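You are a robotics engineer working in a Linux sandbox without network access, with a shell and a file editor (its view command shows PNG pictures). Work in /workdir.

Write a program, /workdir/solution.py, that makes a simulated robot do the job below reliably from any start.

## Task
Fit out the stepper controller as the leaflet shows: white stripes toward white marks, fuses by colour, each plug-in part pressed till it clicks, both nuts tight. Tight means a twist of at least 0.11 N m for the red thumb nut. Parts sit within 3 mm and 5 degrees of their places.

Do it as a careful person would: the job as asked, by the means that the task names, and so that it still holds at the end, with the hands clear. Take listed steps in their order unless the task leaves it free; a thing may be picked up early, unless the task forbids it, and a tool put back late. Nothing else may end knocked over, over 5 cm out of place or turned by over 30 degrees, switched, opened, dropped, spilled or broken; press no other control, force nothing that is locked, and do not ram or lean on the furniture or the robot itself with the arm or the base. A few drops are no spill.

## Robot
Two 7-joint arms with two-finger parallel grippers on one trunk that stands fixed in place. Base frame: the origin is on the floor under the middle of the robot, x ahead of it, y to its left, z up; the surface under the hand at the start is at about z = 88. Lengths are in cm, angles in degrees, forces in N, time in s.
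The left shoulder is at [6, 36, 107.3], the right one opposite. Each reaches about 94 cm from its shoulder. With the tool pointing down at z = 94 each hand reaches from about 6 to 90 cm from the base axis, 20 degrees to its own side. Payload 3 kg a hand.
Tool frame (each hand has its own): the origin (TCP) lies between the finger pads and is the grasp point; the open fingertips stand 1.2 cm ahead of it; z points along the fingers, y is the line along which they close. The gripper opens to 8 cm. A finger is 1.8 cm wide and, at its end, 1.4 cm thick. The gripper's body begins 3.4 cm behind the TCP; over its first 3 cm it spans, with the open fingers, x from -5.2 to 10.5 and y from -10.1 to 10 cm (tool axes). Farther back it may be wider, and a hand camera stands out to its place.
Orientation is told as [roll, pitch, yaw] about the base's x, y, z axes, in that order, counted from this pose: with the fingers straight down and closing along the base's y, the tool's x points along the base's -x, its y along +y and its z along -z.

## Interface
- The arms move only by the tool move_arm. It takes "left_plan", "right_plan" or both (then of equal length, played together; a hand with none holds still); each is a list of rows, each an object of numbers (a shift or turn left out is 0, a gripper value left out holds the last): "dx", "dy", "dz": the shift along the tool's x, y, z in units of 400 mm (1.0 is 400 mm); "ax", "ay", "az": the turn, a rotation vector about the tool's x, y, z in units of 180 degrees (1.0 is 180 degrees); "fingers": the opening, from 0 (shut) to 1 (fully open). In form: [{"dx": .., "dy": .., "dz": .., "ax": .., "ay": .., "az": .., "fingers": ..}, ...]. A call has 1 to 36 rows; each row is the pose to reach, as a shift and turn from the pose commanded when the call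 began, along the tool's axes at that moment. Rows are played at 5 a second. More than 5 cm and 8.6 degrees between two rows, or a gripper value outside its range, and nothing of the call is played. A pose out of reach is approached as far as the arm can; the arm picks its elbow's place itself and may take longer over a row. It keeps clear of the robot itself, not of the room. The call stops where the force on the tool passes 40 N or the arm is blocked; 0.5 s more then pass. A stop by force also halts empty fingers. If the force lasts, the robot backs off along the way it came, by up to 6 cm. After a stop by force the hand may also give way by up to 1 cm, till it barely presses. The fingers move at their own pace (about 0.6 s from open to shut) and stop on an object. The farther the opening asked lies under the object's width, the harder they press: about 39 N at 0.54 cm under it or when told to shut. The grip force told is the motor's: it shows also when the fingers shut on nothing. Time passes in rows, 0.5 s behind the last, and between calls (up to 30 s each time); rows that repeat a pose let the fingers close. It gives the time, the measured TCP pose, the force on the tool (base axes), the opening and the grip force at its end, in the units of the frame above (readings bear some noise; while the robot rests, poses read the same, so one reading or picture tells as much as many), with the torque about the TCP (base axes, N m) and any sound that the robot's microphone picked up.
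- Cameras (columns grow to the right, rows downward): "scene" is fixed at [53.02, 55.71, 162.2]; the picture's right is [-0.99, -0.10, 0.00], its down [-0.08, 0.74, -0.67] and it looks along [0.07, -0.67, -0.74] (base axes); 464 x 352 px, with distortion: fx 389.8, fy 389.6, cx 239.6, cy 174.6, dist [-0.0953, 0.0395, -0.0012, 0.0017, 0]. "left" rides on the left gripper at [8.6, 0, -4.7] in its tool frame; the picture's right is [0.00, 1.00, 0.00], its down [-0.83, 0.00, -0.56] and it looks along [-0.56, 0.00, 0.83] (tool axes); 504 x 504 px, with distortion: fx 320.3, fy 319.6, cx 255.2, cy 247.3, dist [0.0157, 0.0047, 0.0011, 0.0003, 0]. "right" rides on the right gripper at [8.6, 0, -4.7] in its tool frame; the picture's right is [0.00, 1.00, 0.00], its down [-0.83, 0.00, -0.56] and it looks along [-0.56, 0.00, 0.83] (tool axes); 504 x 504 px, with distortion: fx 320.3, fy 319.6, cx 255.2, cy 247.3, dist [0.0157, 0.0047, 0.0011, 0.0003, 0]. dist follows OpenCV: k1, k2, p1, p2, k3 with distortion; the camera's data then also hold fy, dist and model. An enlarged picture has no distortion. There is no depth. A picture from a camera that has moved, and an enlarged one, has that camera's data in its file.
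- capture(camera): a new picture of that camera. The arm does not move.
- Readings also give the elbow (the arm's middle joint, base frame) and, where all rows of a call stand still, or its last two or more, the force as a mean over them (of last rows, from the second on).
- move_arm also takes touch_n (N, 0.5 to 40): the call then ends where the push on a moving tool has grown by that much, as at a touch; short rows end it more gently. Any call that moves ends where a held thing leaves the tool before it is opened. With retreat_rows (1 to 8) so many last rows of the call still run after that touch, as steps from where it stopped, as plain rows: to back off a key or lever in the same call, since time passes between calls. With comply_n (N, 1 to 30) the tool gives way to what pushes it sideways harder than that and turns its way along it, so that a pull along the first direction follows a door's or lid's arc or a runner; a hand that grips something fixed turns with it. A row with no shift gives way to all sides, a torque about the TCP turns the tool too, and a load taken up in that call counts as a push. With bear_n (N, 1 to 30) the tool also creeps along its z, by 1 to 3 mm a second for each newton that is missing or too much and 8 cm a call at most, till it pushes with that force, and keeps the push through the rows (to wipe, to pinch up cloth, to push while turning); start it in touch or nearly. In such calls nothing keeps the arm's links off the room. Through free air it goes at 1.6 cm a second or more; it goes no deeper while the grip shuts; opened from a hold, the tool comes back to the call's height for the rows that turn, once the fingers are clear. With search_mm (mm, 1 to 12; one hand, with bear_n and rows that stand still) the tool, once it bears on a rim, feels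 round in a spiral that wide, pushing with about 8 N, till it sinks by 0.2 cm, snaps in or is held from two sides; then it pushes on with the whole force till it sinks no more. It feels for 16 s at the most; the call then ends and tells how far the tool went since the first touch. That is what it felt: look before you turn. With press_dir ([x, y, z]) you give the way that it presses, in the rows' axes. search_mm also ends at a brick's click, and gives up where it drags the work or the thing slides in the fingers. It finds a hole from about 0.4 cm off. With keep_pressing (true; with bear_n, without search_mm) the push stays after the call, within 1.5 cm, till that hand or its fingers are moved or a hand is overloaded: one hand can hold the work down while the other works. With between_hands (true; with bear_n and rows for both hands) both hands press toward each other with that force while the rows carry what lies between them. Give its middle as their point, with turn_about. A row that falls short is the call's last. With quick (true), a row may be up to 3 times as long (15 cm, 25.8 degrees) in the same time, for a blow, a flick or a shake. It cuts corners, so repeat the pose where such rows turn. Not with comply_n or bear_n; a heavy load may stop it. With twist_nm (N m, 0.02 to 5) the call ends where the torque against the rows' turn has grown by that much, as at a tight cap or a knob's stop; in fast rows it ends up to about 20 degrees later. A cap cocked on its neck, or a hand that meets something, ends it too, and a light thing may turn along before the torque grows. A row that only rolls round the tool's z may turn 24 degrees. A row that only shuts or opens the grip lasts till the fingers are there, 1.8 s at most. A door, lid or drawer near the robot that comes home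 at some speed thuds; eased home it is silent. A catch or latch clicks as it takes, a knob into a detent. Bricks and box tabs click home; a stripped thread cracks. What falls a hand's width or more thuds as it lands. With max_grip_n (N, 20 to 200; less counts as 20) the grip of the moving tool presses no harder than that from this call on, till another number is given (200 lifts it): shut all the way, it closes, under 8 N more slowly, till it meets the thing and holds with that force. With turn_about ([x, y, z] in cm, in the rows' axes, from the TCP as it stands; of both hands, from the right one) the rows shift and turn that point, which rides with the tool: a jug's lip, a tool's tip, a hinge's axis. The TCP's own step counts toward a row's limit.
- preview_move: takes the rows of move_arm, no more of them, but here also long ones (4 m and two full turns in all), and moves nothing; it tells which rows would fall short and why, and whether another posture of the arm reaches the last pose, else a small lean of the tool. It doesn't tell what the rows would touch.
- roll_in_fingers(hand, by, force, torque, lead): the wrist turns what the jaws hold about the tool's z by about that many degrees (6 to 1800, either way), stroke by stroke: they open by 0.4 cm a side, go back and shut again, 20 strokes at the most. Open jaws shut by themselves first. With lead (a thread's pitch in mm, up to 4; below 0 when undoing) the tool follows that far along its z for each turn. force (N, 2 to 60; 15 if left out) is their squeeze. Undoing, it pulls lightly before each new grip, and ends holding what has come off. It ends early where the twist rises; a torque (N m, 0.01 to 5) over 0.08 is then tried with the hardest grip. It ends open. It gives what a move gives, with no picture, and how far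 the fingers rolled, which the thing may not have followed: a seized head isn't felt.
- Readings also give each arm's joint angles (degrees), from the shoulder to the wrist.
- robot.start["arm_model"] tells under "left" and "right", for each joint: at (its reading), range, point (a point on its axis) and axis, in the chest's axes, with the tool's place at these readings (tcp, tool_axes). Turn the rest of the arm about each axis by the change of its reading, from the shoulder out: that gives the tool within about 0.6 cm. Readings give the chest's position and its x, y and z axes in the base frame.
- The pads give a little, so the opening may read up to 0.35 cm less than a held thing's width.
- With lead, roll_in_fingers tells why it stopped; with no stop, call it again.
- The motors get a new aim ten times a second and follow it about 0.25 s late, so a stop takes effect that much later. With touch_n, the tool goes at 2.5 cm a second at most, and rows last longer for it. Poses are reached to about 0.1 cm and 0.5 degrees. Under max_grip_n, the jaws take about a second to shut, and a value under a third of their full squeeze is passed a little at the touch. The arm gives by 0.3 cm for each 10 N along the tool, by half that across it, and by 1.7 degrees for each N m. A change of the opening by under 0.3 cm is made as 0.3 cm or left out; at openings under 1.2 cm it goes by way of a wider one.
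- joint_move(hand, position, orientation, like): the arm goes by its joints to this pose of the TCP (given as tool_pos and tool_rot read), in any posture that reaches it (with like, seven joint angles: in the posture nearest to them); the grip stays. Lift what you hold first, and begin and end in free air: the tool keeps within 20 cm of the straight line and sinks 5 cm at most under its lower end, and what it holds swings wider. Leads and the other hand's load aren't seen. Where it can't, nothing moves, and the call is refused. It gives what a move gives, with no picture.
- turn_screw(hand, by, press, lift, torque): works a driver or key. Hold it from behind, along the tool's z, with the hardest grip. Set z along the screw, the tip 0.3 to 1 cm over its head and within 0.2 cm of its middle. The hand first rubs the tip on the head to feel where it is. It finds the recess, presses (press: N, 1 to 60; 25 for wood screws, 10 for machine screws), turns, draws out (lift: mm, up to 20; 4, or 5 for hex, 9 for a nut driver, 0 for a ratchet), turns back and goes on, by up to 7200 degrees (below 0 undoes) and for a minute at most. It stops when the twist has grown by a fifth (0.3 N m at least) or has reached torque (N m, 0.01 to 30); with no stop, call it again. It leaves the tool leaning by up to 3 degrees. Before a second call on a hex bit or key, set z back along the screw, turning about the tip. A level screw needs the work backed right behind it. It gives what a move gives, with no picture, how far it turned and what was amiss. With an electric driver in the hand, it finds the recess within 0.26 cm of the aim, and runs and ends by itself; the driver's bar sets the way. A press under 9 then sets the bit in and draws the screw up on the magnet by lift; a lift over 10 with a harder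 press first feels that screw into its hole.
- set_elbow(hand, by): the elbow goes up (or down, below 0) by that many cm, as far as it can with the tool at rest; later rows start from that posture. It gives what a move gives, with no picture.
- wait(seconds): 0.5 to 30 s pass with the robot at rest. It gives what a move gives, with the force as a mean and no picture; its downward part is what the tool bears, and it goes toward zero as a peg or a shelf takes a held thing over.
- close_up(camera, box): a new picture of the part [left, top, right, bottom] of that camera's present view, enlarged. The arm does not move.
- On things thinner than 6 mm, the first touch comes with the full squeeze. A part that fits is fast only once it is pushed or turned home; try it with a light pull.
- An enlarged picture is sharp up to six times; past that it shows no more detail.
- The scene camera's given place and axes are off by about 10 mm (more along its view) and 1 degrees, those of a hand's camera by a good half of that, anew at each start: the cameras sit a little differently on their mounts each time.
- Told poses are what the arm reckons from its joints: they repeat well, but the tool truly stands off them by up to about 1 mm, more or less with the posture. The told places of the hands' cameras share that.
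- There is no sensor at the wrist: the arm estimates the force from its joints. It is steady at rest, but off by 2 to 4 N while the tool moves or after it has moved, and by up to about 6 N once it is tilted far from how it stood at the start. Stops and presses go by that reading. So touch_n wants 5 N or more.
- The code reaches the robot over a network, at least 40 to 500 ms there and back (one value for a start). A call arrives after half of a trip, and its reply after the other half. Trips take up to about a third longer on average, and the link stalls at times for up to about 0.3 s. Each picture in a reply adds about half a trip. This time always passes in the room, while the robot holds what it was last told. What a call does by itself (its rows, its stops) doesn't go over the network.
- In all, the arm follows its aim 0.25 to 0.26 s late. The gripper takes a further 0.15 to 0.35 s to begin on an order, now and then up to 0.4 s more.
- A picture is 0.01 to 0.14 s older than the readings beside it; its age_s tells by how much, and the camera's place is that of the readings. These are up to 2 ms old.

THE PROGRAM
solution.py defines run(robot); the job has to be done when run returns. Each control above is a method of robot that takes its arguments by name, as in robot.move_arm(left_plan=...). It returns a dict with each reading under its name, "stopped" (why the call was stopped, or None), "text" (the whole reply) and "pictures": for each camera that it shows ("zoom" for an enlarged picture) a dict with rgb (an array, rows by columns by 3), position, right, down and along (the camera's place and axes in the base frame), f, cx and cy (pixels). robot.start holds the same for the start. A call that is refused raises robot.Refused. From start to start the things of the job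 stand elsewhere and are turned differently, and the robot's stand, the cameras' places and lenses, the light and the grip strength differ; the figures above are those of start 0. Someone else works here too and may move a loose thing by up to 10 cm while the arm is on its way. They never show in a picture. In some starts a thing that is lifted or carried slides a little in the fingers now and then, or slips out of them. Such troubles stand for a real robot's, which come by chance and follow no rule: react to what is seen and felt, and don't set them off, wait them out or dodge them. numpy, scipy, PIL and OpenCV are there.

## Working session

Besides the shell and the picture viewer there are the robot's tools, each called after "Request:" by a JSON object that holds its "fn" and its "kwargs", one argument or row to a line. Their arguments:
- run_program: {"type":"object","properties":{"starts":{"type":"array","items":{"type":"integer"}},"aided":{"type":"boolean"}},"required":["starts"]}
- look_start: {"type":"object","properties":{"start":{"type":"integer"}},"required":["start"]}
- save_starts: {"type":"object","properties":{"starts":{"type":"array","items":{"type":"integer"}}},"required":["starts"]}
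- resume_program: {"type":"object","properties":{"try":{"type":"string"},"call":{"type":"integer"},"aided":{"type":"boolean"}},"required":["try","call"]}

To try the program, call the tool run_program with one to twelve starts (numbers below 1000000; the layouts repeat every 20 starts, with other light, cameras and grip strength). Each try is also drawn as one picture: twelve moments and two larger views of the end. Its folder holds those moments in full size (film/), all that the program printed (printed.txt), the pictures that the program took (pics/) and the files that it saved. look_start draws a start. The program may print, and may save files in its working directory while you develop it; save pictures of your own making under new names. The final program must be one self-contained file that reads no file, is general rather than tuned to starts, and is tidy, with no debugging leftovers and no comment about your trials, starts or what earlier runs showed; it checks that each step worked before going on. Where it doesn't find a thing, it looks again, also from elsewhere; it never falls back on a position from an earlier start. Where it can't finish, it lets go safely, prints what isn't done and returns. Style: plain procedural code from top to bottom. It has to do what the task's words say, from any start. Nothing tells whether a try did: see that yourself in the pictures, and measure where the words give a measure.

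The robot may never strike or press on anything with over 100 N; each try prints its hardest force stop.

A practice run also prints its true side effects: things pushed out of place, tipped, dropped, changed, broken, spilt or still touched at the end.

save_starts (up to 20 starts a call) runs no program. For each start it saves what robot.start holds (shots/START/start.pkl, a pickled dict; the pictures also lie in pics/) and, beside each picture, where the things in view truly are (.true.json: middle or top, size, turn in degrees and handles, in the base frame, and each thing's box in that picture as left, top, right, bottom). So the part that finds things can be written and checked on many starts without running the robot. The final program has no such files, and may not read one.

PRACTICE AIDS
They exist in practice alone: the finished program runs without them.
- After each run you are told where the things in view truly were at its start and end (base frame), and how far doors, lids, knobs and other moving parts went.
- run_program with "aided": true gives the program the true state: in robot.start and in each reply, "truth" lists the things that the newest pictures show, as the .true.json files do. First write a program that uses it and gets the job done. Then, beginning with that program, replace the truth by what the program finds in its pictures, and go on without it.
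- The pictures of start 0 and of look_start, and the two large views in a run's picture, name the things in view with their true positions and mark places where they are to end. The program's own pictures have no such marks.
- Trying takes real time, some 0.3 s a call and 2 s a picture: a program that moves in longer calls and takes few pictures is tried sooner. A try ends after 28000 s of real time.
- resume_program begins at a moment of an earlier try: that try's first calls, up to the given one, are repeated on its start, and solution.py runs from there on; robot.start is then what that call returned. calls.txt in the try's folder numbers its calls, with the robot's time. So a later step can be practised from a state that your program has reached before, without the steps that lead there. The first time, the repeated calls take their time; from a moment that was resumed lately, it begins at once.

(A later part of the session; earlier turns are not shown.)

Request:
{"fn": "run_program", "kwargs": {
  "starts": [116,117,118,119,120,121,122,123,124,125,127,128]
}}

```text
start 116: the program ran to its end; ended at 1112 s after 344 calls; force stops 0; side effects: none; picture: runs/041_start116/film.png
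truly, at the start (base frame, cm): controller base middle [57.4, -6.6, 94.6], turned -90.0 degrees; white pillar middle [62.4, 16.0, 91.9], turned -90.0 degrees; white pillar middle [62.1, -29.2, 91.9], turned -90.0 degrees; fan bridge middle [68.4, -6.6, 91.9], turned -90.0 degrees; purple motor driver middle [52.7, 6.9, 91.4], turned -90.0 degrees; green terminal block middle [57.3, 6.8, 91.4], turned -90.0 degrees; purple motor driver middle [52.7, 11.5, 91.4], turned 0.0 degrees; green terminal block middle [57.3, 11.4, 91.4], turned -90.0 degrees; purple motor driver middle [52.7, 16.1, 91.4], turned -90.0 degrees; green terminal block middle [57.3, 16.0, 91.4], turned 0.0 degrees; purple motor driver middle [52.8, 20.7, 91.4], turned 180.0 degrees; green terminal block middle [57.4, 20.6, 91.4], turned -90.0 degrees; red fuse middle [52.4, -24.5, 91.4], turned -90.0 degrees; blue fuse middle [52.4, -29.1, 91.4], turned -90.0 degrees; yellow fuse middle [52.5, -19.9, 91.4], turned -90.0 degrees; orange relay middle [57.1, -20.0, 91.5], turned -90.0 degrees
truly, at the end (base frame, cm): controller base middle [57.1, -6.5, 94.6], turned -88.0 degrees; white pillar middle [57.0, 1.5, 95.7], turned -89.0 degrees; white pillar middle [57.6, -14.5, 95.7], turned -88.0 degrees; fan bridge middle [57.3, -6.4, 97.9], turned -88.0 degrees; purple motor driver middle [57.5, -11.6, 95.3], turned -87.0 degrees; green terminal block middle [61.6, -11.4, 95.3], turned -88.0 degrees; purple motor driver middle [57.4, -8.2, 95.3], turned -87.0 degrees; green terminal block middle [61.5, -8.0, 95.3], turned -88.0 degrees; purple motor driver middle [57.2, -4.8, 95.3], turned -88.0 degrees; green terminal block middle [61.3, -4.6, 95.3], turned -87.0 degrees; purple motor driver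 middle [57.1, -1.4, 95.3], turned -88.0 degrees; green terminal block middle [61.2, -1.2, 95.3], turned -88.0 degrees; red fuse middle [52.8, 0.7, 95.3], turned -89.0 degrees; yellow fuse middle [53.0, -5.2, 95.3], turned -88.0 degrees; orange relay middle [53.2, -8.4, 95.4], turned -88.0 degrees; orange relay middle [53.3, -11.6, 95.4], turned -88.0 degrees

start 117: the program ran to its end; ended at 1228 s after 375 calls; force stops 0; side effects: none; picture: runs/041_start117/film.png
truly, at the start (base frame, cm): controller base middle [64.1, 1.6, 94.6], turned -88.0 degrees; white pillar middle [68.1, 24.4, 91.9], turned -88.0 degrees; white pillar middle [69.8, -20.8, 91.9], turned -88.0 degrees; fan bridge middle [75.1, 2.1, 91.9], turned -88.0 degrees; purple motor driver middle [58.8, 14.8, 91.4], turned -88.0 degrees; green terminal block middle [63.4, 15.0, 91.4], turned -88.0 degrees; purple motor driver middle [58.6, 19.4, 91.4], turned 2.0 degrees; green terminal block middle [63.2, 19.6, 91.4], turned -88.0 degrees; purple motor driver middle [58.4, 24.0, 91.4], turned -88.0 degrees; green terminal block middle [63.0, 24.2, 91.4], turned 2.0 degrees; purple motor driver middle [58.2, 28.6, 91.4], turned -178.0 degrees; green terminal block middle [62.8, 28.8, 91.4], turned -88.0 degrees; red fuse middle [60.0, -16.5, 91.4], turned -88.0 degrees; blue fuse middle [60.2, -21.1, 91.4], turned -88.0 degrees; yellow fuse middle [59.8, -11.9, 91.4], turned -88.0 degrees; orange relay middle [64.4, -11.8, 91.5], turned -88.0 degrees
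truly, at the end (base frame, cm): controller base middle [64.0, 1.7, 94.6], turned -87.0 degrees; white pillar middle [63.8, 9.6, 95.7], turned -87.0 degrees; white pillar middle [64.6, -6.3, 95.7], turned -94.0 degrees; fan bridge middle [64.1, 1.6, 97.9], turned -87.0 degrees; purple motor driver middle [64.4, -3.4, 95.3], turned -88.0 degrees; green terminal block middle [68.5, -3.2, 95.3], turned -88.0 degrees; purple motor driver middle [64.3, 0.0, 95.3], turned -88.0 degrees; green terminal block middle [68.3, 0.2, 95.3], turned -88.0 degrees; purple motor driver middle [64.1, 3.4, 95.3], turned -87.0 degrees; green terminal block middle [68.2, 3.6, 95.3], turned -88.0 degrees; purple motor driver middle [63.9, 6.8, 95.3], turned -88.0 degrees; green terminal block middle [68.0, 6.9, 95.3], turned -88.0 degrees; red fuse middle [59.6, 8.9, 95.3], turned -88.0 degrees; blue fuse middle [59.8, 5.9, 95.3], turned -89.0 degrees; yellow fuse middle [59.9, 2.9, 95.3], turned -88.0 degrees; orange relay middle [60.1, -0.3, 95.4], turned -88.0 degrees
Trying again: the right hand did not get the pillar to where it was sent

start 118: the program ran to its end; ended at 1196 s after 341 calls; force stops 0; side effects: none; picture: runs/041_start118/film.png
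truly, at the start (base frame, cm): controller base middle [61.7, 4.4, 94.6], turned -87.0 degrees; white pillar middle [65.4, 27.2, 91.9], turned -87.0 degrees; white pillar middle [67.7, -18.0, 91.9], turned -87.0 degrees; fan bridge middle [72.7, 4.9, 91.9], turned -87.0 degrees; purple motor driver middle [56.2, 17.5, 91.4], turned -87.0 degrees; green terminal block middle [60.8, 17.7, 91.4], turned -87.0 degrees; purple motor driver middle [56.0, 22.1, 91.4], turned 3.0 degrees; green terminal block middle [60.6, 22.3, 91.4], turned -87.0 degrees; purple motor driver middle [55.8, 26.7, 91.4], turned -87.0 degrees; green terminal block middle [60.4, 26.9, 91.4], turned 3.0 degrees; purple motor driver middle [55.5, 31.3, 91.4], turned -177.0 degrees; green terminal block middle [60.1, 31.5, 91.4], turned -87.0 degrees; red fuse middle [57.8, -13.8, 91.4], turned -87.0 degrees; blue fuse middle [58.1, -18.4, 91.4], turned -87.0 degrees; yellow fuse middle [57.6, -9.3, 91.4], turned -87.0 degrees; orange relay middle [62.2, -9.0, 91.5], turned -87.0 degrees
truly, at the end (base frame, cm): controller base middle [61.8, 4.5, 94.6], turned -88.0 degrees; white pillar middle [61.7, 12.5, 95.7], turned -88.0 degrees; white pillar middle [62.3, -3.6, 95.7], turned -88.0 degrees; fan bridge middle [61.9, 4.5, 97.9], turned -88.0 degrees; purple motor driver middle [62.2, -0.6, 95.3], turned -88.0 degrees; green terminal block middle [66.3, -0.5, 95.3], turned -88.0 degrees; purple motor driver middle [62.0, 2.8, 95.3], turned -88.0 degrees; green terminal block middle [66.1, 2.9, 95.3], turned -88.0 degrees; purple motor driver middle [61.9, 6.2, 95.3], turned -88.0 degrees; green terminal block middle [66.0, 6.3, 95.3], turned -88.0 degrees; purple motor driver middle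 [61.8, 9.6, 95.3], turned -88.0 degrees; green terminal block middle [65.9, 9.7, 95.3], turned -88.0 degrees; red fuse middle [57.5, 11.7, 95.3], turned -88.0 degrees; orange relay middle [57.8, 2.5, 95.4], turned -88.0 degrees; orange relay middle [58.0, -0.7, 95.4], turned -88.0 degrees; processor module middle [65.3, 12.6, 95.1], turned -88.0 degrees

start 119: the program ran to its end; ended at 1093 s after 336 calls; force stops 0; side effects: none; picture: runs/041_start119/film.png
truly, at the start (base frame, cm): controller base middle [62.5, 9.6, 94.6], turned -88.0 degrees; white pillar middle [66.4, 32.3, 91.9], turned -88.0 degrees; white pillar middle [68.2, -12.8, 91.9], turned -88.0 degrees; fan bridge middle [73.5, 10.0, 91.9], turned -88.0 degrees; purple motor driver middle [57.1, 22.8, 91.4], turned -88.0 degrees; green terminal block middle [61.7, 22.9, 91.4], turned -88.0 degrees; purple motor driver middle [57.0, 27.3, 91.4], turned 2.0 degrees; green terminal block middle [61.6, 27.5, 91.4], turned -88.0 degrees; purple motor driver middle [56.8, 31.9, 91.4], turned -88.0 degrees; green terminal block middle [61.4, 32.1, 91.4], turned 2.0 degrees; purple motor driver middle [56.6, 36.5, 91.4], turned -178.0 degrees; green terminal block middle [61.2, 36.7, 91.4], turned -88.0 degrees; red fuse middle [58.4, -8.6, 91.4], turned -88.0 degrees; blue fuse middle [58.6, -13.2, 91.4], turned -88.0 degrees; yellow fuse middle [58.2, -4.0, 91.4], turned -88.0 degrees; orange relay middle [62.8, -3.8, 91.5], turned -88.0 degrees
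truly, at the end (base frame, cm): controller base middle [62.4, 9.5, 94.6], turned -88.0 degrees; white pillar middle [62.3, 17.5, 95.7], turned -88.0 degrees; white pillar middle [63.0, 1.5, 95.7], turned -87.0 degrees; fan bridge middle [62.6, 9.4, 97.9], turned -88.0 degrees; purple motor driver middle [62.8, 4.4, 95.3], turned -88.0 degrees; green terminal block middle [66.9, 4.5, 95.3], turned -88.0 degrees; purple motor driver middle [62.7, 7.8, 95.3], turned -88.0 degrees; green terminal block middle [66.8, 7.9, 95.3], turned -88.0 degrees; purple motor driver middle [62.5, 11.2, 95.3], turned -88.0 degrees; green terminal block middle [66.6, 11.3, 95.3], turned -88.0 degrees; purple motor driver middle [62.4, 14.6, 95.3], turned -88.0 degrees; green terminal block middle [66.5, 14.7, 95.3], turned -88.0 degrees; red fuse middle [58.1, 16.7, 95.3], turned -88.0 degrees; orange relay middle [58.5, 7.5, 95.4], turned -88.0 degrees; orange relay middle [58.6, 4.3, 95.4], turned -88.0 degrees; processor module middle [65.9, 17.6, 95.2], turned -88.0 degrees

start 120: the program ran to its end; ended at 1042 s after 331 calls; force stops 0; side effects: none; picture: runs/041_start120/film.png
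truly, at the start (base frame, cm): controller base middle [62.9, -2.1, 94.6], turned -92.0 degrees; white pillar middle [68.5, 20.3, 91.9], turned -92.0 degrees; white pillar middle [67.0, -24.9, 91.9], turned -92.0 degrees; fan bridge middle [73.9, -2.5, 91.9], turned -92.0 degrees; purple motor driver middle [58.6, 11.4, 91.4], turned -92.0 degrees; green terminal block middle [63.2, 11.3, 91.4], turned -92.0 degrees; purple motor driver middle [58.7, 16.0, 91.4], turned -2.0 degrees; green terminal block middle [63.3, 15.9, 91.4], turned -92.0 degrees; purple motor driver middle [58.9, 20.6, 91.4], turned -92.0 degrees; green terminal block middle [63.5, 20.5, 91.4], turned -2.0 degrees; purple motor driver middle [59.0, 25.2, 91.4], turned 178.0 degrees; green terminal block middle [63.6, 25.0, 91.4], turned -92.0 degrees; red fuse middle [57.5, -20.0, 91.4], turned -92.0 degrees; blue fuse middle [57.3, -24.6, 91.4], turned -92.0 degrees; yellow fuse middle [57.6, -15.4, 91.4], turned -92.0 degrees; orange relay middle [62.2, -15.5, 91.5], turned -92.0 degrees
truly, at the end (base frame, cm): controller base middle [62.9, -2.0, 94.6], turned -93.0 degrees; white pillar middle [63.5, 5.9, 95.7], turned -93.0 degrees; white pillar middle [62.7, -10.0, 95.7], turned -93.0 degrees; fan bridge middle [63.2, -2.0, 97.9], turned -93.0 degrees; purple motor driver middle [62.9, -7.1, 95.3], turned -93.0 degrees; green terminal block middle [67.0, -7.3, 95.3], turned -94.0 degrees; purple motor driver middle [63.1, -3.7, 95.3], turned -93.0 degrees; green terminal block middle [67.1, -3.9, 95.3], turned -93.0 degrees; purple motor driver middle [63.2, -0.3, 95.3], turned -94.0 degrees; green terminal block middle [67.3, -0.5, 95.3], turned -94.0 degrees; purple motor driver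 middle [63.4, 3.1, 95.3], turned -93.0 degrees; green terminal block middle [67.5, 2.9, 95.3], turned -94.0 degrees; red fuse middle [59.3, 5.5, 95.3], turned -93.0 degrees; blue fuse middle [59.2, 2.6, 95.3], turned -94.0 degrees; yellow fuse middle [59.0, -0.4, 95.3], turned -93.0 degrees; orange relay middle [58.8, -3.6, 95.4], turned -94.0 degrees

start 121: the program ran to its end; ended at 1183 s after 351 calls; force stops 0; side effects: none; picture: runs/041_start121/film.png
truly, at the start (base frame, cm): controller base middle [69.1, -0.9, 94.6], turned -89.0 degrees; white pillar middle [73.6, 21.8, 91.9], turned -89.0 degrees; white pillar middle [74.4, -23.4, 91.9], turned -89.0 degrees; fan bridge middle [80.1, -0.7, 91.9], turned -89.0 degrees; purple motor driver middle [64.1, 12.4, 91.4], turned -89.0 degrees; green terminal block middle [68.7, 12.5, 91.4], turned -89.0 degrees; purple motor driver middle [64.0, 17.0, 91.4], turned 1.0 degrees; green terminal block middle [68.6, 17.1, 91.4], turned -89.0 degrees; purple motor driver middle [63.9, 21.6, 91.4], turned -89.0 degrees; green terminal block middle [68.5, 21.7, 91.4], turned 1.0 degrees; purple motor driver middle [63.8, 26.2, 91.4], turned -179.0 degrees; green terminal block middle [68.4, 26.3, 91.4], turned -89.0 degrees; red fuse middle [64.6, -18.9, 91.4], turned -89.0 degrees; blue fuse middle [64.7, -23.5, 91.4], turned -89.0 degrees; yellow fuse middle [64.5, -14.3, 91.4], turned -89.0 degrees; orange relay middle [69.1, -14.3, 91.5], turned -89.0 degrees
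truly, at the end (base frame, cm): controller base middle [68.9, -0.9, 94.6], turned -89.0 degrees; white pillar middle [68.9, 7.1, 95.7], turned -88.0 degrees; white pillar middle [69.3, -8.9, 95.7], turned -89.0 degrees; fan bridge middle [69.1, -0.9, 97.9], turned -89.0 degrees; purple motor driver middle [69.2, -6.0, 95.3], turned -89.0 degrees; green terminal block middle [73.3, -5.9, 95.3], turned -89.0 degrees; purple motor driver middle [69.2, -2.6, 95.3], turned -89.0 degrees; green terminal block middle [73.3, -2.5, 95.3], turned -89.0 degrees; purple motor driver middle [69.1, 0.8, 95.3], turned -89.0 degrees; green terminal block middle [73.2, 0.9, 95.3], turned -89.0 degrees; purple motor driver middle [69.0, 4.2, 95.3], turned -89.0 degrees; green terminal block middle [73.1, 4.3, 95.3], turned -89.0 degrees; red fuse middle [64.8, 6.4, 95.3], turned -90.0 degrees; blue fuse middle [64.8, 3.4, 95.3], turned -89.0 degrees; yellow fuse middle [64.9, 0.4, 95.3], turned -89.0 degrees; orange relay middle [65.0, -2.8, 95.4], turned -89.0 degrees
Trying again: the driver is not where it was seen

start 122: the program ran to its end; ended at 1083 s after 339 calls; force stops 0; side effects: none; picture: runs/041_start122/film.png
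truly, at the start (base frame, cm): controller base middle [62.4, 2.0, 94.6], turned -86.0 degrees; white pillar middle [65.8, 24.9, 91.9], turned -86.0 degrees; white pillar middle [68.7, -20.2, 91.9], turned -86.0 degrees; fan bridge middle [73.4, 2.7, 91.9], turned -86.0 degrees; purple motor driver middle [56.8, 15.1, 91.4], turned -86.0 degrees; green terminal block middle [61.4, 15.4, 91.4], turned -86.0 degrees; purple motor driver middle [56.5, 19.7, 91.4], turned 4.0 degrees; green terminal block middle [61.1, 20.0, 91.4], turned -86.0 degrees; purple motor driver middle [56.2, 24.3, 91.4], turned -86.0 degrees; green terminal block middle [60.8, 24.6, 91.4], turned 4.0 degrees; purple motor driver middle [55.9, 28.9, 91.4], turned -176.0 degrees; green terminal block middle [60.5, 29.2, 91.4], turned -86.0 degrees; red fuse middle [58.8, -16.2, 91.4], turned -86.0 degrees; blue fuse middle [59.1, -20.8, 91.4], turned -86.0 degrees; yellow fuse middle [58.5, -11.6, 91.4], turned -86.0 degrees; orange relay middle [63.1, -11.3, 91.5], turned -86.0 degrees
truly, at the end (base frame, cm): controller base middle [62.6, 2.1, 94.6], turned -86.0 degrees; white pillar middle [62.3, 10.2, 95.7], turned -86.0 degrees; white pillar middle [63.3, -5.8, 95.7], turned -87.0 degrees; fan bridge middle [62.7, 2.2, 97.9], turned -86.0 degrees; purple motor driver middle [63.1, -2.9, 95.3], turned -87.0 degrees; green terminal block middle [67.2, -2.7, 95.3], turned -87.0 degrees; purple motor driver middle [62.9, 0.5, 95.3], turned -87.0 degrees; green terminal block middle [67.0, 0.7, 95.3], turned -87.0 degrees; purple motor driver middle [62.7, 3.9, 95.3], turned -87.0 degrees; green terminal block middle [66.8, 4.1, 95.3], turned -87.0 degrees; purple motor driver middle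 [62.4, 7.2, 95.3], turned -87.0 degrees; green terminal block middle [66.5, 7.5, 95.3], turned -87.0 degrees; red fuse middle [58.1, 9.3, 95.3], turned -85.0 degrees; blue fuse middle [58.3, 6.3, 95.3], turned -86.0 degrees; yellow fuse middle [58.5, 3.3, 95.3], turned -86.0 degrees; orange relay middle [58.7, 0.1, 95.4], turned -86.0 degrees

start 123: the program ran to its end; ended at 1293 s after 402 calls; force stops 0; side effects: none; picture: runs/041_start123/film.png
truly, at the start (base frame, cm): controller base middle [62.7, 5.2, 94.6], turned -88.0 degrees; white pillar middle [66.7, 28.0, 91.9], turned -88.0 degrees; white pillar middle [68.4, -17.2, 91.9], turned -88.0 degrees; fan bridge middle [73.7, 5.7, 91.9], turned -88.0 degrees; purple motor driver middle [57.4, 18.5, 91.4], turned -88.0 degrees; green terminal block middle [62.0, 18.6, 91.4], turned -88.0 degrees; purple motor driver middle [57.2, 23.1, 91.4], turned 2.0 degrees; green terminal block middle [61.8, 23.2, 91.4], turned -88.0 degrees; purple motor driver middle [57.0, 27.7, 91.4], turned -88.0 degrees; green terminal block middle [61.6, 27.8, 91.4], turned 2.0 degrees; purple motor driver middle [56.9, 32.3, 91.4], turned -178.0 degrees; green terminal block middle [61.5, 32.4, 91.4], turned -88.0 degrees; red fuse middle [58.5, -12.9, 91.4], turned -88.0 degrees; blue fuse middle [58.7, -17.5, 91.4], turned -88.0 degrees; yellow fuse middle [58.4, -8.3, 91.4], turned -88.0 degrees; orange relay middle [63.0, -8.2, 91.5], turned -88.0 degrees
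truly, at the end (base frame, cm): controller base middle [62.6, 5.4, 94.6], turned -88.0 degrees; white pillar middle [62.6, 13.4, 95.7], turned -88.0 degrees; white pillar middle [63.1, -2.6, 95.7], turned -88.0 degrees; fan bridge middle [62.8, 5.4, 97.9], turned -88.0 degrees; purple motor driver middle [63.0, 0.3, 95.3], turned -89.0 degrees; green terminal block middle [67.1, 0.4, 95.3], turned -88.0 degrees; purple motor driver middle [62.9, 3.7, 95.3], turned -89.0 degrees; green terminal block middle [67.0, 3.8, 95.3], turned -89.0 degrees; purple motor driver middle [62.8, 7.1, 95.3], turned -89.0 degrees; green terminal block middle [66.9, 7.2, 95.3], turned -89.0 degrees; purple motor driver middle [62.7, 10.5, 95.3], turned -89.0 degrees; green terminal block middle [66.8, 10.6, 95.3], turned -89.0 degrees; orange relay middle [58.7, 3.4, 95.4], turned -88.0 degrees; orange relay middle [58.8, 0.2, 95.4], turned -88.0 degrees; processor module middle [66.1, 13.5, 95.1], turned -88.0 degrees; black feed knob middle [58.9, -2.8, 95.8], turned -88.0 degrees
Trying again: the left hand did not get the terminal block to where it was sent
Trying again: the left hand did not get the terminal block to where it was sent

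start 124: the program ran to its end; ended at 1143 s after 345 calls; force stops 0; side effects: none; picture: runs/041_start124/film.png
truly, at the start (base frame, cm): controller base middle [68.8, 0.2, 94.6], turned -90.0 degrees; white pillar middle [73.9, 22.7, 91.9], turned -90.0 degrees; white pillar middle [73.5, -22.5, 91.9], turned -90.0 degrees; fan bridge middle [79.8, 0.1, 91.9], turned -90.0 degrees; purple motor driver middle [64.1, 13.6, 91.4], turned -90.0 degrees; green terminal block middle [68.7, 13.6, 91.4], turned -90.0 degrees; purple motor driver middle [64.2, 18.2, 91.4], turned 0.0 degrees; green terminal block middle [68.8, 18.2, 91.4], turned -90.0 degrees; purple motor driver middle [64.2, 22.8, 91.4], turned -90.0 degrees; green terminal block middle [68.8, 22.8, 91.4], turned 0.0 degrees; purple motor driver middle [64.2, 27.4, 91.4], turned 180.0 degrees; green terminal block middle [68.8, 27.4, 91.4], turned -90.0 degrees; red fuse middle [63.9, -17.8, 91.4], turned -90.0 degrees; blue fuse middle [63.8, -22.4, 91.4], turned -90.0 degrees; yellow fuse middle [63.9, -13.2, 91.4], turned -90.0 degrees; orange relay middle [68.5, -13.2, 91.5], turned -90.0 degrees
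truly, at the end (base frame, cm): controller base middle [68.7, 0.2, 94.6], turned -90.0 degrees; white pillar middle [68.9, 8.2, 95.7], turned -90.0 degrees; white pillar middle [69.0, -7.8, 95.7], turned -89.0 degrees; fan bridge middle [68.8, 0.3, 97.9], turned -89.0 degrees; purple motor driver middle [68.9, -4.9, 95.3], turned -90.0 degrees; green terminal block middle [73.0, -4.9, 95.3], turned -90.0 degrees; purple motor driver middle [68.9, -1.5, 95.3], turned -90.0 degrees; green terminal block middle [73.0, -1.5, 95.3], turned -90.0 degrees; purple motor driver middle [68.9, 1.9, 95.3], turned -90.0 degrees; green terminal block middle [73.0, 1.9, 95.3], turned -90.0 degrees; purple motor driver middle [68.8, 5.3, 95.3], turned -90.0 degrees; green terminal block middle [72.9, 5.3, 95.3], turned -90.0 degrees; red fuse middle [64.6, 7.6, 95.3], turned -90.0 degrees; blue fuse middle [64.6, 4.6, 95.3], turned -89.0 degrees; yellow fuse middle [64.7, 1.6, 95.3], turned -90.0 degrees; orange relay middle [64.7, -1.6, 95.4], turned -89.0 degrees
Trying again: the terminal block is not where it was seen

start 125: the program ran to its end; ended at 1105 s after 344 calls; force stops 0; side effects: none; picture: runs/041_start125/film.png
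truly, at the start (base frame, cm): controller base middle [66.5, 2.0, 94.6], turned -90.0 degrees; white pillar middle [71.6, 24.6, 91.9], turned -90.0 degrees; white pillar middle [71.2, -20.6, 91.9], turned -90.0 degrees; fan bridge middle [77.5, 2.0, 91.9], turned -90.0 degrees; purple motor driver middle [61.8, 15.5, 91.4], turned -90.0 degrees; green terminal block middle [66.4, 15.4, 91.4], turned -90.0 degrees; purple motor driver middle [61.9, 20.1, 91.4], turned 0.0 degrees; green terminal block middle [66.5, 20.0, 91.4], turned -90.0 degrees; purple motor driver middle [61.9, 24.7, 91.4], turned -90.0 degrees; green terminal block middle [66.5, 24.6, 91.4], turned 0.0 degrees; purple motor driver middle [62.0, 29.3, 91.4], turned 180.0 degrees; green terminal block middle [66.6, 29.2, 91.4], turned -90.0 degrees; red fuse middle [61.6, -15.9, 91.4], turned -90.0 degrees; blue fuse middle [61.6, -20.5, 91.4], turned -90.0 degrees; yellow fuse middle [61.6, -11.3, 91.4], turned -90.0 degrees; orange relay middle [66.2, -11.4, 91.5], turned -90.0 degrees
truly, at the end (base frame, cm): controller base middle [66.4, 2.1, 94.6], turned -90.0 degrees; white pillar middle [66.6, 10.1, 95.7], turned -89.0 degrees; white pillar middle [66.6, -5.9, 95.7], turned -90.0 degrees; fan bridge middle [66.5, 2.2, 97.9], turned -90.0 degrees; purple motor driver middle [66.6, -3.0, 95.3], turned -90.0 degrees; green terminal block middle [70.7, -2.9, 95.3], turned -90.0 degrees; purple motor driver middle [66.6, 0.4, 95.3], turned -90.0 degrees; green terminal block middle [70.7, 0.5, 95.3], turned -90.0 degrees; purple motor driver middle [66.6, 3.8, 95.3], turned -90.0 degrees; green terminal block middle [70.7, 3.9, 95.3], turned -90.0 degrees; purple motor driver middle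 [66.5, 7.2, 95.3], turned -90.0 degrees; green terminal block middle [70.6, 7.3, 95.3], turned -90.0 degrees; red fuse middle [62.3, 9.5, 95.3], turned -90.0 degrees; blue fuse middle [62.3, 6.5, 95.3], turned -90.0 degrees; yellow fuse middle [62.4, 3.6, 95.3], turned -90.0 degrees; orange relay middle [62.4, 0.3, 95.4], turned -90.0 degrees
Trying again: the terminal block is not where it was seen

start 127: the program ran to its end; ended at 1176 s after 357 calls; force stops 0; side effects: none; picture: runs/041_start127/film.png
truly, at the start (base frame, cm): controller base middle [63.3, -9.0, 94.6], turned -90.0 degrees; white pillar middle [68.3, 13.6, 91.9], turned -90.0 degrees; white pillar middle [68.1, -31.6, 91.9], turned -90.0 degrees; fan bridge middle [74.3, -9.0, 91.9], turned -90.0 degrees; purple motor driver middle [58.6, 4.4, 91.4], turned -90.0 degrees; green terminal block middle [63.2, 4.4, 91.4], turned -90.0 degrees; purple motor driver middle [58.6, 9.0, 91.4], turned 0.0 degrees; green terminal block middle [63.2, 9.0, 91.4], turned -90.0 degrees; purple motor driver middle [58.7, 13.6, 91.4], turned -90.0 degrees; green terminal block middle [63.3, 13.6, 91.4], turned 0.0 degrees; purple motor driver middle [58.7, 18.2, 91.4], turned 180.0 degrees; green terminal block middle [63.3, 18.2, 91.4], turned -90.0 degrees; red fuse middle [58.4, -27.0, 91.4], turned -90.0 degrees; blue fuse middle [58.4, -31.6, 91.4], turned -90.0 degrees; yellow fuse middle [58.5, -22.4, 91.4], turned -90.0 degrees; orange relay middle [63.1, -22.4, 91.5], turned -90.0 degrees
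truly, at the end (base frame, cm): controller base middle [63.4, -9.0, 94.6], turned -89.0 degrees; white pillar middle [63.5, -1.0, 95.7], turned -89.0 degrees; white pillar middle [63.7, -17.0, 95.7], turned -90.0 degrees; fan bridge middle [63.6, -8.9, 97.9], turned -89.0 degrees; purple motor driver middle [63.6, -14.1, 95.3], turned -88.0 degrees; green terminal block middle [67.7, -14.0, 95.3], turned -89.0 degrees; purple motor driver middle [63.6, -10.7, 95.3], turned -88.0 degrees; green terminal block middle [67.7, -10.6, 95.3], turned -89.0 degrees; purple motor driver middle [63.6, -7.3, 95.3], turned -89.0 degrees; green terminal block middle [67.6, -7.2, 95.3], turned -89.0 degrees; purple motor driver middle [63.5, -3.9, 95.3], turned -89.0 degrees; green terminal block middle [67.6, -3.8, 95.3], turned -89.0 degrees; red fuse middle [59.3, -1.6, 95.3], turned -89.0 degrees; blue fuse middle [59.3, -4.6, 95.3], turned -89.0 degrees; yellow fuse middle [59.4, -7.6, 95.3], turned -88.0 degrees; orange relay middle [59.4, -10.8, 95.4], turned -89.0 degrees
Trying again: the relay is not where it was seen

start 128: the program ran to its end; ended at 1060 s after 335 calls; force stops 0; side effects: none; picture: runs/041_start128/film.png
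truly, at the start (base frame, cm): controller base middle [62.3, 1.3, 94.6], turned -86.0 degrees; white pillar middle [65.7, 24.1, 91.9], turned -86.0 degrees; white pillar middle [68.6, -21.0, 91.9], turned -86.0 degrees; fan bridge middle [73.3, 2.0, 91.9], turned -86.0 degrees; purple motor driver middle [56.6, 14.3, 91.4], turned -86.0 degrees; green terminal block middle [61.2, 14.6, 91.4], turned -86.0 degrees; purple motor driver middle [56.3, 18.9, 91.4], turned 4.0 degrees; green terminal block middle [60.9, 19.2, 91.4], turned -86.0 degrees; purple motor driver middle [56.0, 23.5, 91.4], turned -86.0 degrees; green terminal block middle [60.6, 23.8, 91.4], turned 4.0 degrees; purple motor driver middle [55.7, 28.1, 91.4], turned -176.0 degrees; green terminal block middle [60.3, 28.4, 91.4], turned -86.0 degrees; red fuse middle [58.6, -17.0, 91.4], turned -86.0 degrees; blue fuse middle [58.9, -21.6, 91.4], turned -86.0 degrees; yellow fuse middle [58.4, -12.4, 91.4], turned -86.0 degrees; orange relay middle [62.9, -12.1, 91.5], turned -86.0 degrees
truly, at the end (base frame, cm): controller base middle [62.1, 1.3, 94.6], turned -86.0 degrees; white pillar middle [61.7, 9.3, 95.7], turned -86.0 degrees; white pillar middle [62.9, -6.7, 95.7], turned -86.0 degrees; fan bridge middle [62.2, 1.3, 97.9], turned -86.0 degrees; purple motor driver middle [62.6, -3.8, 95.3], turned -86.0 degrees; green terminal block middle [66.7, -3.5, 95.3], turned -86.0 degrees; purple motor driver middle [62.4, -0.4, 95.3], turned -86.0 degrees; green terminal block middle [66.5, -0.1, 95.3], turned -86.0 degrees; purple motor driver middle [62.1, 3.0, 95.3], turned -86.0 degrees; green terminal block middle [66.2, 3.3, 95.3], turned -86.0 degrees; purple motor driver middle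 [61.9, 6.4, 95.3], turned -87.0 degrees; green terminal block middle [66.0, 6.7, 95.3], turned -87.0 degrees; red fuse middle [57.6, 8.4, 95.3], turned -86.0 degrees; blue fuse middle [57.8, 5.5, 95.3], turned -86.0 degrees; orange relay middle [58.2, -0.8, 95.4], turned -86.0 degrees; orange relay middle [58.4, -4.0, 95.4], turned -86.0 degrees
```

```bash
cd /workdir; md5sum solution.py; for d in runs/041_start*; do echo "== $d rolls=$(grep -c roll_in $d/calls.txt) calls=$(wc -l < $d/calls.txt)"; cat $d/printed.txt | cut -c1-200 | head -8; done; ls runs/041_start116; ls runs/041_start116/film; ls runs/041_start116/pics | tail -5; tail -22 runs/041_start116/calls.txt
```

```text
de7c65d5e0ce7a59dd876f10616e0b40  solution.py
== runs/041_start116 rolls=6 calls=344
== runs/041_start117 rolls=6 calls=375
Trying again: the right hand did not get the pillar to where it was sent
== runs/041_start118 rolls=6 calls=341
== runs/041_start119 rolls=6 calls=336
== runs/041_start120 rolls=6 calls=331
== runs/041_start121 rolls=6 calls=351
Trying again: the driver is not where it was seen
== runs/041_start122 rolls=6 calls=339
== runs/041_start123 rolls=6 calls=402
Trying again: the left hand did not get the terminal block to where it was sent
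Trying again: the left hand did not get the terminal block to where it was sent
== runs/041_start124 rolls=6 calls=345
Trying again: the terminal block is not where it was seen
== runs/041_start125 rolls=6 calls=344
Trying again: the terminal block is not where it was seen
== runs/041_start127 rolls=6 calls=357
Trying again: the relay is not where it was seen
== runs/041_start128 rolls=6 calls=335
calls.txt
film
film.png
pics
printed.txt
solution.py
00_0s.png
01_39s.png
02_71s.png
03_124s.png
04_167s.png
05_239s.png
06_300s.png
07_415s.png
08_516s.png
09_728s.png
10_930s.png
11_1112s.png
358_zoom.png
374_zoom.json
374_zoom.png
380_zoom.json
380_zoom.png
323 918.8 s move_arm
324 920.2 s move_arm
325 923.9 s move_arm
326 924.0 s close_up
327 926.1 s move_arm
328 928.3 s move_arm
329 930.1 s move_arm
330 935.0 s move_arm
331 935.1 s close_up
332 937.3 s move_arm
333 938.7 s move_arm
334 940.4 s move_arm
335 942.6 s move_arm
336 944.8 s move_arm
337 946.3 s move_arm
338 948.3 s move_arm
339 1010.2 s roll_in_fingers
340 1070.5 s roll_in_fingers
341 1105.4 s roll_in_fingers
342 1107.2 s move_arm
343 1108.6 s move_arm
344 1112.0 s move_arm
```

View /workdir/runs/041_start123/film.png

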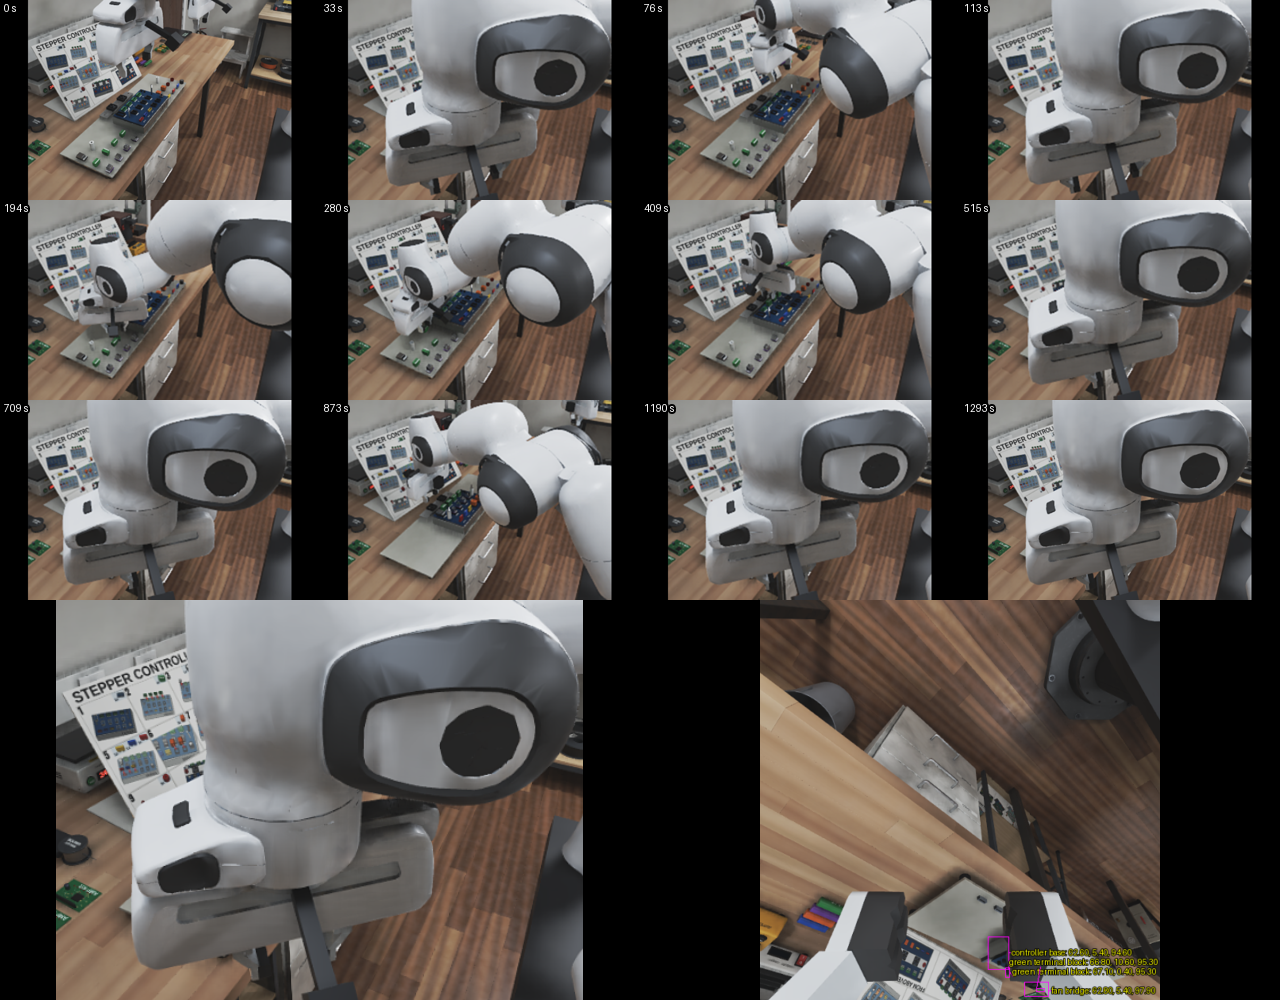

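```bash
cd /workdir; rm -f tmp/m.png; python3 - <<'E'
import glob,cv2,numpy as np
ims=[]
for d in sorted(glob.glob('runs/041_start*')):
    f=sorted(glob.glob(d+'/pics/*_zoom.png'))
    im=cv2.imread(f[-1]); im=cv2.resize(im,(420,420))
    cv2.putText(im,d[-3:]+' '+f[-1][-12:-9]+f' n={len(f)}',(5,20),0,.6,(0,255,255),2); ims.append(im)
cv2.imwrite('tmp/m.png',np.vstack([np.hstack(ims[k:k+4]) for k in (0,4,8)]))
E
for d in runs/041_start*; do echo -n "$d: "; awk '{d=$2-p; p=$2} /roll_in/{printf "%.0f ",d}' $d/calls.txt; echo; done; for d in runs/037_start103 runs/037_start104; do echo -n "$d: "; awk '{d=$2-p; p=$2} /roll_in/{printf "%.0f ",d}' $d/calls.txt; echo; done; grep -m8 ' roll ' runs/037_start103/log.txt | cut -c1-420
```

```text
runs/041_start116: 62 60 34 62 60 35 
runs/041_start117: 62 60 34 62 60 34 
runs/041_start118: 62 60 41 62 60 35 
runs/041_start119: 62 60 34 62 60 34 
runs/041_start120: 64 62 35 64 61 36 
runs/041_start121: 64 60 34 62 61 34 
runs/041_start122: 64 61 35 65 62 36 
runs/041_start123: 63 60 36 64 62 34 
runs/041_start124: 62 61 34 62 60 34 
runs/041_start125: 63 62 35 64 61 35 
runs/041_start127: 62 60 34 63 60 34 
runs/041_start128: 64 62 35 66 61 35 
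runs/037_start103: 62 62 34 62 60 34 
runs/037_start104: 64 62 48 63 62 35 
    c319 roll r by=1800 force=15 torque=0.16 lead=0.8 [-7.99  0.16  5.22] h=0.28 F [0.5, 2.1, -0.5] Tz 0.0 w 2.52 |  fingers rolled: 1050.0 strokes: 7
    c320 roll r by=1800 force=15 torque=0.16 lead=0.8 [-7.91  0.21  4.92] h=-0.02 F [-1.6, 0.4, 0.9] Tz 0.06 w 2.55 |  fingers rolled: 900.0 strokes: 6
    c321 roll r by=1800 force=15 torque=0.16 lead=0.8 [-8.07  0.19  4.88] h=-0.06 F [0.2, 0.3, -0.6] Tz 0.02 w 2.43 | the twist at the wrist rose to the torque asked for fingers rolled: 249.0 strokes: 4 stopped: the twist at the wrist rose to the torque asked for
    c338 roll r by=1800 force=15 torque=0.16 lead=0.8 [7.95 0.3  5.07] h=0.10 F [-0.8, -0.5, 0.2] Tz 0.1 w 2.52 |  fingers rolled: 1060.0 strokes: 7
    c339 roll r by=1800 force=15 torque=0.16 lead=0.8 [8.   0.33 4.92] h=-0.05 F [-0.8, 0.6, -1.6] Tz 0.04 w 2.52 |  fingers rolled: 900.0 strokes: 6
    c340 roll r by=1800 force=15 torque=0.16 lead=0.8 [7.96 0.33 4.92] h=-0.05 F [-0.7, -0.9, -1.6] Tz -0.01 w 2.55 | the twist at the wrist rose to the torque asked for fingers rolled: 223.0 strokes: 4 stopped: the twist at the wrist rose to the torque asked for
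```

View /workdir/tmp/m.png

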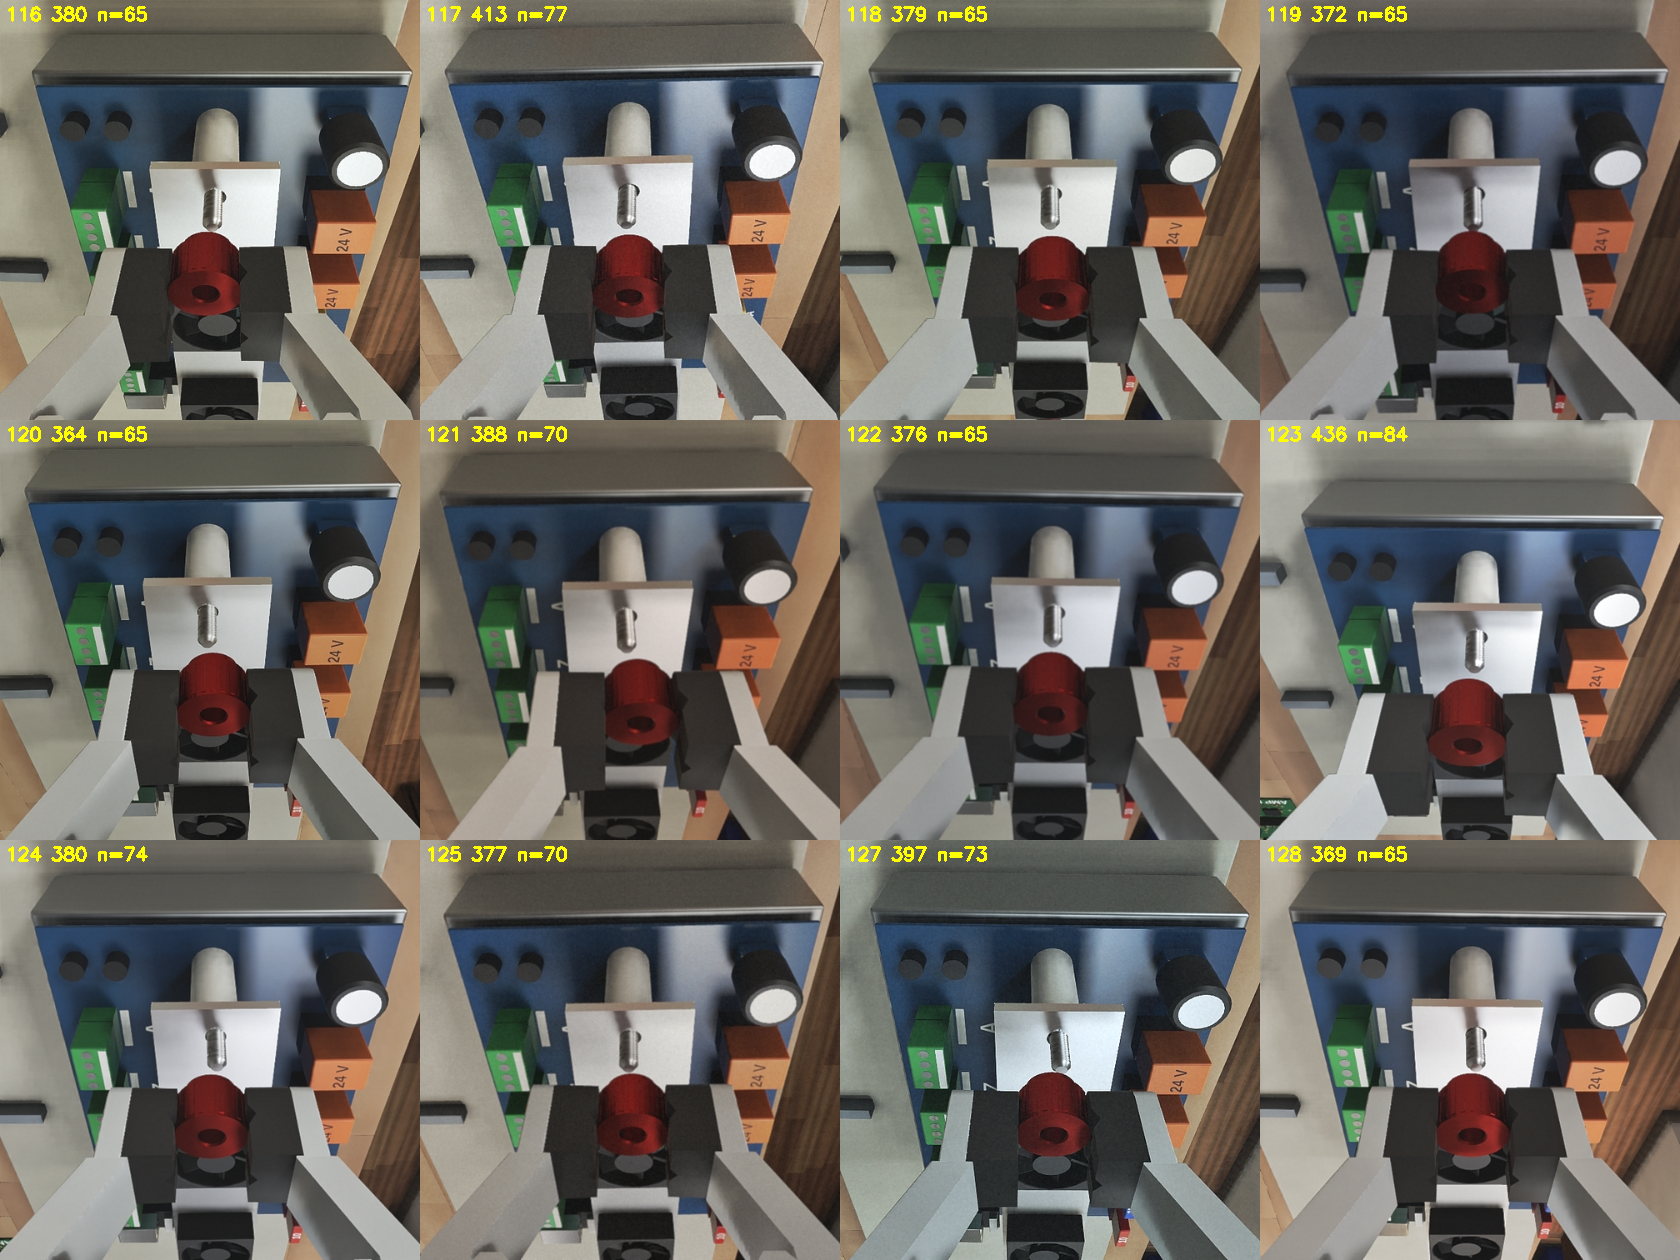

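```bash
cd /workdir; rm -f tmp/m.png; python3 - <<'E'
import glob,cv2,numpy as np
f=sorted(glob.glob('runs/041_start123/pics/*_zoom.png'))[19:49]
ims=[]
for p in f:
    im=cv2.resize(cv2.imread(p),(280,280)); cv2.putText(im,p[-12:-9],(5,20),0,.6,(0,255,255),2); ims.append(im)
cv2.imwrite('tmp/m.png',np.vstack([np.hstack(ims[k:k+6]) for k in range(0,30,6)]))
E
rm -f tmp/m1.png; python3 - <<'E'
import glob,cv2,numpy as np
f=sorted(glob.glob('/workdir/runs/041_start117/pics/*_zoom.png'))[-24:]
ims=[]
for p in f:
    im=cv2.resize(cv2.imread(p),(280,280)); cv2.putText(im,p[-12:-9],(5,20),0,.6,(0,255,255),2); ims.append(im)
cv2.imwrite('/workdir/tmp/m1.png',np.vstack([np.hstack(ims[k:k+6]) for k in range(0,24,6)]))
E
```

```text
(no output)
```

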